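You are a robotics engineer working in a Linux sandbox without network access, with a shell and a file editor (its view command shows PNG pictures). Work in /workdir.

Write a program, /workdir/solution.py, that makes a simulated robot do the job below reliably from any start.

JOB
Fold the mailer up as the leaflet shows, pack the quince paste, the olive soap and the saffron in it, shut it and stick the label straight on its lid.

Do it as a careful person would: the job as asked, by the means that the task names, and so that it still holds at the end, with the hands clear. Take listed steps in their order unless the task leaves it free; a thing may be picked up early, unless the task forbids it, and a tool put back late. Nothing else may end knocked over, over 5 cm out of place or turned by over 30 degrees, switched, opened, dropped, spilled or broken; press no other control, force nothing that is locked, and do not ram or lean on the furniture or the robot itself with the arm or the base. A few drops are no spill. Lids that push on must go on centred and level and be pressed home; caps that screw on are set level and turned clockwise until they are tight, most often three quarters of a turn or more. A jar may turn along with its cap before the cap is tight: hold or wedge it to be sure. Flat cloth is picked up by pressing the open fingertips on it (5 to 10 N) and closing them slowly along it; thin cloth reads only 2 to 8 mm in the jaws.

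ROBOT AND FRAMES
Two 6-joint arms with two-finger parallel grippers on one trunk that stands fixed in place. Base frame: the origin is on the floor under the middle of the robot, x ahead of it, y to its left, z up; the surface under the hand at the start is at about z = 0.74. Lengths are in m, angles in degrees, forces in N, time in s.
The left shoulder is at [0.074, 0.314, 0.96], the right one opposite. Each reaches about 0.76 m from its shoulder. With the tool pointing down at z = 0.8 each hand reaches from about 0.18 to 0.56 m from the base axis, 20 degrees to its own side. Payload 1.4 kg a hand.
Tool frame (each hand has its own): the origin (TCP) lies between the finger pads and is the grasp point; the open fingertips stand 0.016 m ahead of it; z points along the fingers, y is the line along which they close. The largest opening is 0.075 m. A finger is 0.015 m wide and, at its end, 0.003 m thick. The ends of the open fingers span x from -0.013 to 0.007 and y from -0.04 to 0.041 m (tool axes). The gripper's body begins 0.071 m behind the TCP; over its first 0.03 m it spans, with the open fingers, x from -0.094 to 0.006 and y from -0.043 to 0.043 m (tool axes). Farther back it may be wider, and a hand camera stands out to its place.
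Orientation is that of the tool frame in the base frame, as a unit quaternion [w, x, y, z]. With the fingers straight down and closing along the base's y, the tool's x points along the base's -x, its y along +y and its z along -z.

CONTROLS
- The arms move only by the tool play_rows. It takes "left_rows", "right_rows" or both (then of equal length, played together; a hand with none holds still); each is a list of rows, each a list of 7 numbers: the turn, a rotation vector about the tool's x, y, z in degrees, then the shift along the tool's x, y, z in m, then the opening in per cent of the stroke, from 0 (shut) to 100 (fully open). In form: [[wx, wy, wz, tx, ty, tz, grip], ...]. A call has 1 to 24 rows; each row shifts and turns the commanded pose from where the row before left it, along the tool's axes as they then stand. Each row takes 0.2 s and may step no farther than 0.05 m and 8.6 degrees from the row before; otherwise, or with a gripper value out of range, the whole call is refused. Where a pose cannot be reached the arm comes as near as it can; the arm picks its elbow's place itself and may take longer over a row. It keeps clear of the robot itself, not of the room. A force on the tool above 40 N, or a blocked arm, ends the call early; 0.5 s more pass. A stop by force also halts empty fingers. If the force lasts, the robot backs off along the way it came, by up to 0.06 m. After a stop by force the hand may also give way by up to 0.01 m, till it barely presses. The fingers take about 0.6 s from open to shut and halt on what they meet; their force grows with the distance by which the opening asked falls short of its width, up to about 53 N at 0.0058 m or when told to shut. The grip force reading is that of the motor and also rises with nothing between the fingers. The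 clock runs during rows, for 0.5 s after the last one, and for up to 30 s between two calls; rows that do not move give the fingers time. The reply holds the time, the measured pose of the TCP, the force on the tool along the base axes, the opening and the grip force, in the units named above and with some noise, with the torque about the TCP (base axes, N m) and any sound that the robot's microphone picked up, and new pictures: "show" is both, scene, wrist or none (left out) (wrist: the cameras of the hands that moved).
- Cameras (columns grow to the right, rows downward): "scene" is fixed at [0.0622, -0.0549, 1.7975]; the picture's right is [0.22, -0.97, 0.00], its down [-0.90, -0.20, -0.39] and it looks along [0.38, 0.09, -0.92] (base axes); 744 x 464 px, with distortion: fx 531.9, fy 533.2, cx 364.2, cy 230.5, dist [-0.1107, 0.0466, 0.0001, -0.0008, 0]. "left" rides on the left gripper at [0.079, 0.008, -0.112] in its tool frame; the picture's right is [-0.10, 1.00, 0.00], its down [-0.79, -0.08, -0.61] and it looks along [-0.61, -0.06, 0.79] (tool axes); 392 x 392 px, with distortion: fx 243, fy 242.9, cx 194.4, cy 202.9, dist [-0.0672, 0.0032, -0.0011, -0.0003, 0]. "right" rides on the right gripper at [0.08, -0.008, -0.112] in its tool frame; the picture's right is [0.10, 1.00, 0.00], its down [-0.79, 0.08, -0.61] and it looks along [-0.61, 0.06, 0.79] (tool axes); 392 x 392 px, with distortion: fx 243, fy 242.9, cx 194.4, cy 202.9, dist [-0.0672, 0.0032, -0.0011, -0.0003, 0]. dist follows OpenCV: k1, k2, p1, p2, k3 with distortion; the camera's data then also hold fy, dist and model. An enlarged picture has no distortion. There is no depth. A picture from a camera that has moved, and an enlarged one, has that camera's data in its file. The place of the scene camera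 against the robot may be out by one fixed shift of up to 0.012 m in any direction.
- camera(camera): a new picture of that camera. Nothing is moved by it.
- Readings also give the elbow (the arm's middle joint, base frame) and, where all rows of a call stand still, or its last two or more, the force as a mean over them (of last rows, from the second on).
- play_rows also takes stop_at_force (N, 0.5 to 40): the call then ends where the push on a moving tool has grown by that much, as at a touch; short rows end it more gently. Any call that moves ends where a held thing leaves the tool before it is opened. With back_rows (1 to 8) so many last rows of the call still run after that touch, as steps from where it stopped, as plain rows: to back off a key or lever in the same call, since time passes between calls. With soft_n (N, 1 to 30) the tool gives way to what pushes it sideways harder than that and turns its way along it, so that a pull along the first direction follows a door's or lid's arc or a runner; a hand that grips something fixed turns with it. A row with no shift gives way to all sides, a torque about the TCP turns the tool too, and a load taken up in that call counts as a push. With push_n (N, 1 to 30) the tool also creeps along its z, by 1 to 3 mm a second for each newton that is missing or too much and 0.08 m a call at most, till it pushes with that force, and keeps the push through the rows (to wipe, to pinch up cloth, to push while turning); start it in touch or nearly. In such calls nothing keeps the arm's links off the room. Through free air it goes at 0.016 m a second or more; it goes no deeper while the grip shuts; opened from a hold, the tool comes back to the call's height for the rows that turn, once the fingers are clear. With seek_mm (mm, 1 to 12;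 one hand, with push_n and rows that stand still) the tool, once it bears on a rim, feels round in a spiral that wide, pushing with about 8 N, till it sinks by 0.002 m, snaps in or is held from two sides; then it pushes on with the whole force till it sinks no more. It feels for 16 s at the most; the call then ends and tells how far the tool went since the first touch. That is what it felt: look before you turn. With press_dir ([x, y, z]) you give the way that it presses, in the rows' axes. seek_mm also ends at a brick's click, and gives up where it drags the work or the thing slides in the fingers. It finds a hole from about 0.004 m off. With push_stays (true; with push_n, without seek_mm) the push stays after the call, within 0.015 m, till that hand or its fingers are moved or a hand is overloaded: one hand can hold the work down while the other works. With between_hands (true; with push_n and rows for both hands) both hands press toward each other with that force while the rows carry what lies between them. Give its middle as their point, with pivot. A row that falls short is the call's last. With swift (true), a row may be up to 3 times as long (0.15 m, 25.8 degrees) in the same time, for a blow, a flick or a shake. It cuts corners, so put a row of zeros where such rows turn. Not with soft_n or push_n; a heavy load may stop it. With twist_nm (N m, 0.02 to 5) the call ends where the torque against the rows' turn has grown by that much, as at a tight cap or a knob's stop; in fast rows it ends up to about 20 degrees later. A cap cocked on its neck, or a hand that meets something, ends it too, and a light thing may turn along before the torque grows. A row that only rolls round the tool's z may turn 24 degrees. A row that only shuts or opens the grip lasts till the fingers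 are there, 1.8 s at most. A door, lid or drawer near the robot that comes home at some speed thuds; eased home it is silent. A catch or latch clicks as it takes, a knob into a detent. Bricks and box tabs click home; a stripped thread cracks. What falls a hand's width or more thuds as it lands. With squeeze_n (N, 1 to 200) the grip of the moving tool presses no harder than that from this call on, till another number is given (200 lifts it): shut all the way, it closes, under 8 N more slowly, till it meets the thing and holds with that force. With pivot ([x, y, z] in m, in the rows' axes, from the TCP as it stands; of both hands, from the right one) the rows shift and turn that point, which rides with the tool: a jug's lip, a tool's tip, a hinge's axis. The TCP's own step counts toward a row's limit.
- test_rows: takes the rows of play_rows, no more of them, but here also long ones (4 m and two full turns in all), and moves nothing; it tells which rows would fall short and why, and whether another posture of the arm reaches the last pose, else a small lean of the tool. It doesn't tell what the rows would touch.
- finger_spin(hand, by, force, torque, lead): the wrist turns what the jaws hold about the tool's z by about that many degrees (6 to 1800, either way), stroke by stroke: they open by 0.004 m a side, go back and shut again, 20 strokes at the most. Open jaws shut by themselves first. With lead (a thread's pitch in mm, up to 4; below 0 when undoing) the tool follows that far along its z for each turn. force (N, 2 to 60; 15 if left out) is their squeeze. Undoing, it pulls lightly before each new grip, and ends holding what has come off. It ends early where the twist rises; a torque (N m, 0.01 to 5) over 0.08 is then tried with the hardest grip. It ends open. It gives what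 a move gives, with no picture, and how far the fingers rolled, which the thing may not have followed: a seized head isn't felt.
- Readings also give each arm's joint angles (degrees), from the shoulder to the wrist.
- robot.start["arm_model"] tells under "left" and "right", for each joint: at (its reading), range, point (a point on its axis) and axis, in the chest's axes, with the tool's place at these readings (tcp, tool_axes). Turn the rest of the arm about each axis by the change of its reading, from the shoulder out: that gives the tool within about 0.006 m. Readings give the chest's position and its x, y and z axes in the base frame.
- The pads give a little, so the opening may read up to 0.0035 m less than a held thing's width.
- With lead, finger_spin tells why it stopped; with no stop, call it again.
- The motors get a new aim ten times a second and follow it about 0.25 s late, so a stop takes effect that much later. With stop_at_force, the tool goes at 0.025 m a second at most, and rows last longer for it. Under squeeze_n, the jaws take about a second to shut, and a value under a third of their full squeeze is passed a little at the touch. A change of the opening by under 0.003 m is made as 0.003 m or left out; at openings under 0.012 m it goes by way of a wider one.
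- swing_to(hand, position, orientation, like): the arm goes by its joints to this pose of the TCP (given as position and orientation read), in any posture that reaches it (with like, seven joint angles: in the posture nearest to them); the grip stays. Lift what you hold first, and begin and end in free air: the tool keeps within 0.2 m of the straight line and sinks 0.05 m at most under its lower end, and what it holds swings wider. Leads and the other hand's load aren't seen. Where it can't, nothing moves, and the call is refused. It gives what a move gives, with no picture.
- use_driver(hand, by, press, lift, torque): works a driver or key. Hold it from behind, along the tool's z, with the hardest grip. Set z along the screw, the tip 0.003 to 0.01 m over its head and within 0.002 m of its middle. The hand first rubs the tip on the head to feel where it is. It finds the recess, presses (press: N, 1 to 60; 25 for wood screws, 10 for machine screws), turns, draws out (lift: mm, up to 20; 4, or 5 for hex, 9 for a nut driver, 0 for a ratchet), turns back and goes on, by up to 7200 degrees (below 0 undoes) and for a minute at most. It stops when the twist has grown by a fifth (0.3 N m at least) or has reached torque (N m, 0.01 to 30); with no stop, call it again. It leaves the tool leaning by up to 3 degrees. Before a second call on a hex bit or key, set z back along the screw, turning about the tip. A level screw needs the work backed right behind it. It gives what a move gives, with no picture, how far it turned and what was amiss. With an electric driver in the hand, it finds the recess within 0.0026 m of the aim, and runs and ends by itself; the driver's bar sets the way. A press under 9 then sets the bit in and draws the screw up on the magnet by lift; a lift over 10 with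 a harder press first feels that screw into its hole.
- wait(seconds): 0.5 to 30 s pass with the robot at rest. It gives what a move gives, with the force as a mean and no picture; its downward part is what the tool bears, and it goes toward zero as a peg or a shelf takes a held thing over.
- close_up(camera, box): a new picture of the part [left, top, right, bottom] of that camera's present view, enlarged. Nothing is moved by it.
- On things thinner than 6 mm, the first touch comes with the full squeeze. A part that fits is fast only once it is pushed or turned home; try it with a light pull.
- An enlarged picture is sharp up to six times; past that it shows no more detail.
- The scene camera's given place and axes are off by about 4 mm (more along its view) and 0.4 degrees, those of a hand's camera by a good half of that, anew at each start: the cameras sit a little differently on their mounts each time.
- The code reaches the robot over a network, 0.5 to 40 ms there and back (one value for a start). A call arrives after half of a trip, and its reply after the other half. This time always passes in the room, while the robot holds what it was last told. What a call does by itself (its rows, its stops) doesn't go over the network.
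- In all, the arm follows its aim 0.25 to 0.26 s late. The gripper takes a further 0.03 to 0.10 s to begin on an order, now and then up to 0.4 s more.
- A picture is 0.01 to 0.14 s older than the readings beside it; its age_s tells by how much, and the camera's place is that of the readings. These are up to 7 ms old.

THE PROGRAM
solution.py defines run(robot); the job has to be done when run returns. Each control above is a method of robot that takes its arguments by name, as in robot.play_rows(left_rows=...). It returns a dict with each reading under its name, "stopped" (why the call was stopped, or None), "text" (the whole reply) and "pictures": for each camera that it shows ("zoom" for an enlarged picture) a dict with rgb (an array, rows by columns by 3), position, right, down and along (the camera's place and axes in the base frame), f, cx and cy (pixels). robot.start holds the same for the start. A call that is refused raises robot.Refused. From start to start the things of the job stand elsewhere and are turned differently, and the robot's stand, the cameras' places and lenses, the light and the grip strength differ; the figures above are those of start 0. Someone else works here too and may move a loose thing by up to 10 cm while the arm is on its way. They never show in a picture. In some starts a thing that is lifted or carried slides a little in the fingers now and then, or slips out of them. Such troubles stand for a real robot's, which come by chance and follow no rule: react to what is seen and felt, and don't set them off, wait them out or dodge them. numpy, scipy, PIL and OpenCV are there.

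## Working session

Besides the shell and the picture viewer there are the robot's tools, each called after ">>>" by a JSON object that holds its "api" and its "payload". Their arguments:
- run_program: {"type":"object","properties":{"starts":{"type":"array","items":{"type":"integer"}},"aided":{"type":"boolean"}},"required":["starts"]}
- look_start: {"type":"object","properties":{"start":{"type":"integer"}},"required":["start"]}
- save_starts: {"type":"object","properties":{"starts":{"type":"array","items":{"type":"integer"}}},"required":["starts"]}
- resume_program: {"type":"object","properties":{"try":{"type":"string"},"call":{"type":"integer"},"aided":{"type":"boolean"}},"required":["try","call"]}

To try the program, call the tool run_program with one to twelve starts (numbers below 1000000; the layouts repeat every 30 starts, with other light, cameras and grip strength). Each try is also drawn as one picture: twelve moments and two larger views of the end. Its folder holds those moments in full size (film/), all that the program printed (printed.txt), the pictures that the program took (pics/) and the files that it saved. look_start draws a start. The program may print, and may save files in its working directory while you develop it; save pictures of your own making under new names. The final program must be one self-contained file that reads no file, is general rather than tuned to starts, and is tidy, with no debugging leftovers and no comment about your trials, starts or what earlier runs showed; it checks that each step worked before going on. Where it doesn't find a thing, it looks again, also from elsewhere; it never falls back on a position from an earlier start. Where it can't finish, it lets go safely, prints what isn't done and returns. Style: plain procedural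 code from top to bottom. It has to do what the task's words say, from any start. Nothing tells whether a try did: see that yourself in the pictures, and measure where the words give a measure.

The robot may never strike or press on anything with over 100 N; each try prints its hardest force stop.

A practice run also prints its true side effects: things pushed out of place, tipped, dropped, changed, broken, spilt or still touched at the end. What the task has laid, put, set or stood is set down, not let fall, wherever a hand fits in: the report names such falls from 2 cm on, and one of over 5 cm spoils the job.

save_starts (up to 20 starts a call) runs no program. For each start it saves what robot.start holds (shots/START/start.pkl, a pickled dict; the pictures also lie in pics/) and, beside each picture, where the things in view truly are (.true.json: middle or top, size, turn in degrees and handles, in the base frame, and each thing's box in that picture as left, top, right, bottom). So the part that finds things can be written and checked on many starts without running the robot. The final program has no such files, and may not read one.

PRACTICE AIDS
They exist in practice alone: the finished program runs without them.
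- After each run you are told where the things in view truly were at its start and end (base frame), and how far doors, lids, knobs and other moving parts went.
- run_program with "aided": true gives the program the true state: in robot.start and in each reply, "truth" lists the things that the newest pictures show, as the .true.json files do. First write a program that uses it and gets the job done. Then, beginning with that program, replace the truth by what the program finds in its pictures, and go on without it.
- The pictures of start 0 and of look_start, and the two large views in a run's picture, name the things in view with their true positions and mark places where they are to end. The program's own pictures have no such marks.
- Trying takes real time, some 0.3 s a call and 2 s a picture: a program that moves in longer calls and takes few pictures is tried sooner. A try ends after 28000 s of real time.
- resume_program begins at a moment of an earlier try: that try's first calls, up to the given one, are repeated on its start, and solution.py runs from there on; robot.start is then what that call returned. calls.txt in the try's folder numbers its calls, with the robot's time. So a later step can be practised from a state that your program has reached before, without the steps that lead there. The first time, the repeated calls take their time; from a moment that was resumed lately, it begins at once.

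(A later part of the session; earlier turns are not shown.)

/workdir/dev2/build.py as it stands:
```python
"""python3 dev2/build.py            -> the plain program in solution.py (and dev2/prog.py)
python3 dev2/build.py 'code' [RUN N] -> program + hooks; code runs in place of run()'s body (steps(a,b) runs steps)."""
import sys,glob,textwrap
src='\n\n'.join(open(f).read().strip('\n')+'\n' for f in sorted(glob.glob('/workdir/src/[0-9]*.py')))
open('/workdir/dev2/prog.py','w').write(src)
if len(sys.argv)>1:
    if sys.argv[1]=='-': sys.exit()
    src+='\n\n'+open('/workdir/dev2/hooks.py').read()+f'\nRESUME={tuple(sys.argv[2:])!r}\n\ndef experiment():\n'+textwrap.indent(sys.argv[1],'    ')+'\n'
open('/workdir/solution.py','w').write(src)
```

```bash
cd /workdir; cat src/4_fit.py src/5_goods.py
```

```text
# ---------------------------------------------------------------- seeing how far the mailer is folded

def panel_map():
    """The number of the panel that covers each square millimetre of the flat blank; its origin is in the middle."""
    numbers = np.full((601, 601), 255, np.uint8)
    for k, panel in enumerate(PANELS.values()):
        cv2.fillPoly(numbers, [np.int32(np.round(np.array(panel[3]) * 1000 + 300))], k)
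    return numbers


def panel_under(points):
    return PANEL_MAP[tuple(np.moveaxis(np.clip(np.int32(points[..., 1::-1] * 1000 + 300.5), 0, 600), -1, 0))]


PANEL_MAP = panel_map()
SLABS = [np.array([(x, y, z) for x, y in panel[3] for z in (-CARD / 2, CARD / 2)]) for panel in PANELS.values()]
SLAB_PANEL = np.repeat(np.arange(len(SLABS)), [len(slab) for slab in SLABS])


def edge_samples():
    """Points on the cut edges and the creases with their outward normals and their panels; the cut edges come first."""
    cut = len(OUTLINE)
    points, normals = [OUTLINE * [1, 1, 0]], [OUTWARD]
    for parent, point, axis, outline in PANELS.values():
        edge, outward = border(outline, 0.005)
        if parent and not parent.endswith("top"):
            on_crease = np.linalg.norm(np.cross(edge - point, axis), axis=1) < 0.0006
            points.append(edge[on_crease])
            normals.append(outward[on_crease])
    points, normals = np.vstack(points), np.vstack(normals)
    return points, normals, panel_under(points - 0.002 * normals) % len(PANELS), np.arange(len(points)) < cut


EDGE, EDGE_OUTWARD, EDGE_PANEL, IS_CUT = edge_samples()
EDGE_ALONG = np.cross(UP, EDGE_OUTWARD)


def on_panels(frames, numbers, points):
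    return np.einsum("nij,nj->ni", frames[numbers, :3, :3], points) + frames[numbers, :3, 3]


def frames_at(M, angles):
    return M @ np.array(list(panel_frames(angles).values()))


def mailer_points(angles):
    return on_panels(frames_at(S["M"], angles), SLAB_PANEL, np.vstack(SLABS))


def with_evidence(pic):
    """Adds to a picture where it shows card (1) or table (-1), how its edges run, and the dark flutes of cut card."""
    log, scale = pic["log"], pic["f"] / np.linalg.norm(S["M"][:3, 3] - pic["position"]) / 1000
    warm, mask = warmth(log) - S["card"][pic["camera"]], silhouette(pic, frames_at(S["M"], S["angles"]))
    wood = (cv2.dilate(mask, np.ones((81, 81))) > mask) & (warm > 0.15) & (warm < 0.65)
    red, green, blue = cv2.split(cv2.GaussianBlur(log, (0, 0), 0.7) - np.median(log[wood | ~wood.any()], axis=0))
    foreign = cv2.morphologyEx(np.uint8((warm < -0.2) | (warm > 0.65)), cv2.MORPH_OPEN, np.ones((3, 3)))
    if (hand := pic["camera"]) in HANDS:
        foreign |= filled(foreign.shape, project(pic, apply(pose(hand), finger_points(opening(hand)))))
    else:
        foreign |= arms_in(pic, 3, 0.06)
    known = 1 - cv2.dilate(foreign, np.ones((7, 7)))
    card = np.tanh(20 * (green - red) + 9 * (blue - green) - 2.2 * np.maximum(green, -0.4) - 1.8) * known
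    flutes = cv2.morphologyEx(log[..., 1], cv2.MORPH_BLACKHAT, np.ones((max(int(4 * scale) | 1, 5),) * 2))
    flutes = cv2.GaussianBlur(np.minimum(flutes, 0.5) * known, (0, 0), 1.2 * scale) - 0.04 * known
    smooth = cv2.GaussianBlur(np.dstack([green, red - blue]), (0, 0), max(scale, 0.6))
    dx, dy = (cv2.Sobel(smooth, cv2.CV_32F, *order) / 8 * max(scale, 0.6) for order in ((1, 0), (0, 1)))
    strength = (dx * dx + dy * dy).sum(2)[..., None] + 0.04 ** 2
    edges = np.dstack([(dx * dx - dy * dy).sum(2), 2 * (dx * dy).sum(2)]) / strength
    return {**pic, "card": np.float32(card), "marks": np.float32(np.dstack([edges, flutes])), "scale": scale}


def silhouette(pic, frames):
    px = np.int32(np.clip(project(pic, on_panels(frames, SLAB_PANEL, np.vstack(SLABS))), -4e3, 4e3) * 16)
    mask = np.zeros(pic["log"].shape[:2], np.uint8)
    for k in range(len(SLABS)):
        cv2.fillConvexPoly(mask, cv2.convexHull(px[SLAB_PANEL == k]), 1, shift=4)
    return mask


def agreement(pic, frames):
    """How well the picture bears out the mailer's silhouette and its visible edges, in square millimetres."""
    mask, points = silhouette(pic, frames), on_panels(frames, EDGE_PANEL, EDGE)
    local = (np.vstack([points, pic["position"]]) - frames[:, None, :3, 3]) @ frames[:, :3, :3]
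    near, eye = local[:, :-1], local[:, -1:]
    part = np.clip(near[..., 2:] / (near[..., 2:] - eye[..., 2:] + 1e-9), 0, 1)
    crossed = panel_under(near + part * (eye - near)) == np.arange(len(SLABS))[:, None]
    shown = ~(crossed & (part[..., 0] > 0.006)).any(0)
    rays = (eye[EDGE_PANEL, 0] - EDGE)[shown]
    facing = np.maximum((rays * EDGE_OUTWARD[shown]).sum(1) / np.linalg.norm(rays, axis=1), 0) * IS_CUT[shown]
    px = project(pic, points[shown])
    u, v = (project(pic, on_panels(frames, EDGE_PANEL, EDGE + 0.001 * EDGE_ALONG)[shown]) - px).T / pic["scale"]
    square, skew, flutes = np.nan_to_num(sample(pic["marks"], px)).T
    lined_up = (square * (v * v - u * u) - skew * 2 * u * v) / (np.hypot(u, v) + 1e-6)
    area = cv2.mean(pic["card"], mask)[0] * cv2.countNonZero(mask) / pic["scale"] ** 2
    return area + 20 * lined_up.sum() + 100 * flutes @ facing


def refine(score, x, spread, rounds):
    """Raises score(x) with tries from a cloud that moves to the best of them and takes their shape."""
    random, cloud = np.random.default_rng(0), np.diag(np.square(spread))
    for _ in range(rounds):
        best = np.array(sorted(random.multivariate_normal(x, cloud, 36), key=score)[-8:])
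        x, cloud = best.mean(0), 0.75 * cloud + 0.25 * (best - x).T @ (best - x) / len(best)
    return x


def loose_creases():
    """The creases that have been bent and that no latched side holds fast."""
    fast = [name for side in S["latched"] for name in PANELS
            if name in ("front", "back") or name.startswith(side) and "wing" not in name]
    return [name for name in S["angles"] if name not in fast]


def fit_mailer(pictures, M, doubtful):
    """The mailer's pose and crease angles that agree best with the pictures; the doubtful ones may be far out."""
    names = list(dict.fromkeys([*doubtful, *loose_creases()]))
    usual, sure = np.array([S["angles"][name] for name in names], float), np.arange(len(names)) >= len(doubtful)

    def state(x):
        return M @ level(*x[:2] / 1000, x[2], 0), {**S["angles"], **dict(zip(names, x[3:]))}

    def score(x):
        frames = frames_at(*state(x))
        return sum(agreement(pic, frames) for pic in pictures) - np.where(sure, 8, 2) @ np.abs(x[3:] - usual)
    x = climb(lambda x: score(np.r_[x, usual]), np.zeros(3), (20, 20, 8), 2)[0]
    x = refine(score, np.r_[x, usual], np.r_[5, 5, 2, np.where(sure, 3, 8)], 14)
    for k, name in enumerate(doubtful, 3):
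        angles = range(-60 if name.endswith(("ear", "lid")) else -9, 112, 3)
        x = max([x, *(np.r_[x[:k], angle, x[k + 1:]] for angle in angles)], key=score)
    return state(refine(score, x, np.r_[1.5, 1.5, 0.7, np.where(sure, 2, 4)], 22))


def watching(hand):
    """Whether the hand is free and has the mailer before its camera."""
    x, y, z = apply(np.linalg.inv(pose(hand)), S["M"][:3, 3]) - [0.08, 0, -0.128]
    return hand not in (S["load"], S["held"] and S["held"][0]) and z > 0.15 and -0.9 < x / z < 0 and abs(y / z) < 0.6


def mismatch(pictures, frames):
    """The share of the mailer's silhouette in which the pictures show the table."""
    shown = np.concatenate([pic["card"][silhouette(pic, frames) > 0] for pic in pictures])
    return (shown < -0.6).sum() / np.count_nonzero(shown) if np.count_nonzero(shown) > 3000 else 1.0


def see(creases=()):
    """Fits the mailer to new pictures; the named creases are thought to stand at these angles, but may be anywhere."""
    S["angles"].update(creases)
    for margin in (0.03, 0.06, 0.12):
        if S["held"]:
            follow()
        before, pictures = S["M"], [snapshot(hand) for hand in HANDS if watching(hand)]
        pictures = [with_evidence(pic) for pic in (*pictures, scene_of(mailer_points(S["angles"]), margin))]
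        S["M"], S["angles"] = fit_mailer(pictures, before, list(creases))
        if S["held"]:
            hand, *grips = S["held"]
            S["held"] = hand, *(np.linalg.inv(S["M"]) @ before @ grip for grip in grips)
        if mismatch(pictures, frames_at(S["M"], S["angles"])) < 0.25 and apart(before, S["M"])[0] < 0.03:
            return
    raise Trouble("the mailer doesn't look as it should")
# ---------------------------------------------------------------- handling the cartons

PLATE = shift([0.057, 0, 0.845]), (0.2, 1.0, 0.05)


def hand_points(gap):
    camera = list(itertools.product((0.066, 0.104), (-0.022, 0.022), (-0.116, -0.152)))
    wrist = list(itertools.product((-0.075, -0.013), (-0.031, 0.031), (-0.16, -0.21)))
    return np.array(finger_points(gap) + camera + wrist)


def room_at(points, but):
    """How near these points come to any of the things but some."""
    return min((distance_to(*thing, points) for name, thing in S["things"].items() if name not in but), default=1.0)


def fits(hand, T, gap, but=(), room=0.006):
    """Whether the hand reaches T with ease and keeps clear of the robot and of all things but some."""
    points = apply(T, hand_points(gap))
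    if room_at(points, but) < room:
        return False
    q, miss = best_joints(hand, T)
    low, high = limits(hand)
    return (miss < 0.1 and min(*(q - low), *(high - q)) > 2
            and distance_to(*PLATE, points - S[hand]["errors"][6:9]) > 0.015
            and distance_to(*PLATE, chain(hand, q)[1][3:5]) > 0.065)


def carton_grip(bearing, lean):
    """The hand's pose in the frame of a carton's foot; it points along the bearing and leans back from it."""
    u, (c, s) = rot(UP, bearing) @ X, cos_sin(lean)
    return frame(tool_axes(s * u - c * UP, -u), 0.006 * s * u + (0.004 + 0.006 * s) * UP)


def width_of(name, bearing):
    return SIZES[name][1 - round(bearing / 90) % 2]


def can_grip(name, hand, C, bearing, lean, skew=0):
    T, gap = C @ carton_grip(bearing + skew, lean), min(width_of(name, bearing) + 0.022, STROKE)
    way = [raised(T, height) for height in (0.12, 0.06, 0)]
    return all(fits(hand, T, gap, but=[name]) for T in way[::-1]) and allowed(hand, way, gap)


def packing_grip(name, C):
    """A grip (hand, bearing, lean) with which the carton at C goes into the mailer, or None."""
    hand, bearings, leans = ("right", (90, 270), (15, 10)) if name == "saffron" else ("left", (0, 180), (28, 22, 35))
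    grips = [(hand, bearing, lean) for lean in leans for bearing in bearings]
    return next((grip for grip in grips if can_grip(name, hand, C, *grip[1:])), None)


def any_grip(name, C):
    """Any grip (hand, bearing, lean, skew) on the carton at C, or None; the jaws turn it straight by the skew."""
    hand = "right" if name == "saffron" else "left"
    bearings = (0, 180) if name == "quince paste" else (0, 180, 90, 270)
    grips = [(hand, b, lean, skew) for skew in (0, 15, -15, 25, -25) for lean in (20, 5, 35, 45, 55) for b in bearings]
    return next((grip for grip in grips if can_grip(name, hand, C, *grip[1:])), None)


def standing(name):
    return S["things"][name][1] != SIZES[name]


def out_of_the_way(name, C):
    y = apply(C, corners(SIZES[name]))[:, 1]
    return y.max() < -0.14 if name == "saffron" else y.min() > 0.44


def waiting_place(name, hand, bearing, lean):
    """A free place beside the work where this grip can set the carton down, and from which it can be packed."""
    ys = (-0.21, -0.26, -0.31, -0.36, -0.41) if hand == "right" else (0.49, 0.52)
    spots = sorted(itertools.product(np.arange(0.38, 0.56, 0.02), ys), key=lambda p: abs(p[0] - 0.38) + abs(p[1]))
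    for (x, y), turn in itertools.product(spots, (0, -30, 30, -60, 60)):
        out = np.array([x, y, 0]) - shoulder(hand)
        C = level(x, y, np.degrees(np.arctan2(out[1], out[0])) + turn - bearing, TABLE)
        if (room_at(rim(C, SIZES[name]), [name]) > 0.03 and out_of_the_way(name, C)
                and can_grip(name, hand, C, bearing, lean) and packing_grip(name, C)):
            return C
    raise Trouble(f"there is no room for the {name}")


def shove(name):
    """Tips a standing carton over, or draws a flat one by its top to where it can be gripped; tells if it could."""
    C, size = S["things"][name]
    flat, hand = not standing(name), nearer_hand(C)
    out = unit(C[:3, 3] - TABLE * UP - shoulder(hand))
    moves = [distance * rot(UP, bearing) @ X
             for distance in (0.06, 0.1) for bearing in (0, 45, -45, 90, -90, 135, -135, 180)]
    for move in moves if flat else (size[2] * C[:3, 1], -size[2] * C[:3, 1]):
        goal, u = shift(move) @ C, unit(move)
        if (room_at(rim(goal, SIZES[name]), [name]) < 0.01 or goal[0, 3] < min(C[0, 3], 0.36)
                or flat and not any_grip(name, goal)):
            continue
        for lean, roll in itertools.product((0, 0.4, 0.8, -0.5, -0.8), (0, 90, -90)):
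            spot = size[2] * UP if flat else (size[2] - 0.012) * UP - (size[1] / 2 + 0.02) * u
            start = resting(frame(tool_axes(lean * out - UP, rot(UP, roll) @ -out), C[:3, 3] + spot))
            end = shift(move if flat else 0.6 * move + 0.014 * u) @ start
            way = [shift(0.04 * out + 0.08 * UP) @ start, raised(start, 0.012), start, end, raised(end, 0.07)]
            if all(fits(hand, T, 0.0, [name]) for T in way) and allowed(hand, way, 0.0):
                down, along = -4 * flat * UP, 2 * flat * S["M"][:3, :3].T @ u
                fly(hand, way[0], gap=0.0)
                go(hand, [way[1], start, (start, down), (start, down + along), (end, down + along)], step=0.006, hold=1)
                go(hand, [end, way[-1]], step=0.02)
                fly(hand, parked(hand), hold=1)
                return True
    return False


def pick(name, hand, bearing, lean, skew=0):
    """Takes the carton up, unless a last look from close by shows it elsewhere; tells whether the hand holds it."""
    C, G, width = S["things"][name][0], carton_grip(bearing + skew, lean), width_of(name, bearing)
    fly(hand, [raised(C @ G, 0.12), raised(C @ G, 0.06)], gap=min(width + 0.025, STROKE))
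    pic = snapshot(hand)
    seen, size = fit_thing(name, pic, C, 0.7) or (C, SIZES[name] if stands_out(name, pic, C) else None)
    if size == SIZES[name] and np.all(np.less(apart(C, seen), (0.015, 12))):
        go(hand, [raised(seen @ G, 0.025), seen @ G], step=0.012, hold=6, feel=hand)
        for _ in range(3 if skew else 1):
            stay(hand, width - 0.004, squeeze_n=7, hold=5)
            if -0.003 < opening(hand) - width < 0.0015:
                S["load"], S["taken"] = hand, (seen @ G, width)
                go(hand, raised(seen @ G, 0.11), step=0.02)
                return True
            stay(hand, min(width + 0.02, STROKE), hold=1)
    go(hand, raised(C @ G, 0.12), step=0.025)
    fly(hand, parked(hand), hold=1)
    return False


def set_down(hand, way, width, feel=None):
    """Lowers the carton along the way and opens the jaws just wide enough to leave it."""
    go(hand, way, step=0.004, hold=1, feel=feel)
    S["load"] = None
    stay(hand, width + 0.006, hold=1)


def put_back(hand):
    """Returns the carton in the hand to where it was taken from."""
    T, width = S["taken"]
    try:
        go(hand, raised(pose(hand), max(TABLE + 0.11 - pose(hand)[2, 3], 0)), step=0.02)
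        fly(hand, raised(T, 0.11))
        set_down(hand, T, width)
    except Trouble as trouble:
        print(f"The carton can't be put back: {trouble}.")


def after_slip(hand):
    S["load"] = None
    T = aimed(hand)
    go(hand, raised(T, max(TABLE + 0.11 - T[2, 3], 0)), step=0.025)
    fly(hand, parked(hand), hold=1)


def set_aside(name):
    """Moves a carton towards where it can wait and be packed from; tells whether a hand could get at it."""
    C, size = S["things"][name]
    grip = None if standing(name) else any_grip(name, C)
    if grip is None:
        return shove(name)
    hand, bearing, lean, _ = grip
    goal = waiting_place(name, hand, bearing, lean)
    T = goal @ carton_grip(bearing, lean)
    try:
        if pick(name, *grip):
            fly(hand, raised(T, 0.11))
            go(hand, raised(T, 0.015), step=0.02)
            set_down(hand, T, width_of(name, bearing))
            S["things"][name] = goal, size
            go(hand, raised(T, 0.1), step=0.025)
            fly(hand, parked(hand), hold=1)
    except Slip:
        after_slip(hand)
    return True


def clear_table():
    """Finds the cartons and the feeder, and moves those cartons that lie in the way of the folding."""
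    find("label")
    for _ in range(12):
        astray = [name for name in CARTONS if not out_of_the_way(name, find(name)) or standing(name)]
        if not astray:
            return
        require(any(set_aside(name) for name in astray), f"no hand gets at the {astray[0]}")
    raise Trouble("the cartons stay in the way")


def inside(name):
    """Whether the carton lies within the mailer's walls."""
    x, y, _ = apply(np.linalg.inv(S["M"]), S["things"][name][0][:3, 3])
    return abs(x) < 0.075 and abs(y) < 0.045


def stow(name, hand, bearing, lean, xs):
    """Brings the carton in over the front wall at the first x, lowers it at the second and slides it to the last."""
    def place(x, height):
        turn, y = (90, 0.004) if hand == "left" else (180, 0.0)
        return S["M"] @ level(x, y, turn - bearing, CARD / 2 + height)

    def spot(x, height, y=0.0):
        return shifted(place(x, height) @ carton_grip(bearing, lean), y * Y)
    entry, low, end = xs
    before = shifted(spot(entry, 0.095, -0.051), SIGN[hand] * 0.03 * X)
    aside = shifted(before, SIGN[hand] * 0.16 * X)
    fly(hand, aside)
    go(hand, [before, spot(entry, 0.085, -0.006), spot(entry, 0.04, -0.006), spot(low, 0.024)], step=0.02)
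    set_down(hand, [spot(low, 0.002), *[spot(end, 0.002)] * 2, spot(end, 0.0)], width_of(name, bearing), hand)
    go(hand, spot(end, 0.075), step=0.025)
    seen = fit_thing(name, snapshot(hand), place(end, 0.0), 0.3)
    go(hand, [before, aside], step=0.025)
    park()
    S["things"][name] = seen or (place(end, 0.0), SIZES[name])
    return seen


def pack(name, xs):
    """Puts a carton into the mailer, its long side from front to back."""
    for _ in range(7):
        grip = packing_grip(name, find(name))
        if inside(name):
            return
        if grip is None or standing(name):
            require(set_aside(name), f"no hand gets at the {name}")
            continue
        fly(OTHER[grip[0]], standby(OTHER[grip[0]]), hold=1)
        see()
        try:
            if pick(name, *grip) and stow(name, *grip, xs) and inside(name):
                return
        except Slip:
            after_slip(grip[0])
        park()
    raise Trouble(f"the {name} could not be packed")
```

```bash
cd /workdir; cp -r src src_109; python3 dev2/build.py; python3 /tmp/unused.py; python3 -m py_compile solution.py && echo ok; grep -n "truth\|open(\|pickle\|say(" solution.py; wc -l solution.py
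```

```text
unused run
undefined set()
ok
2152 solution.py
```

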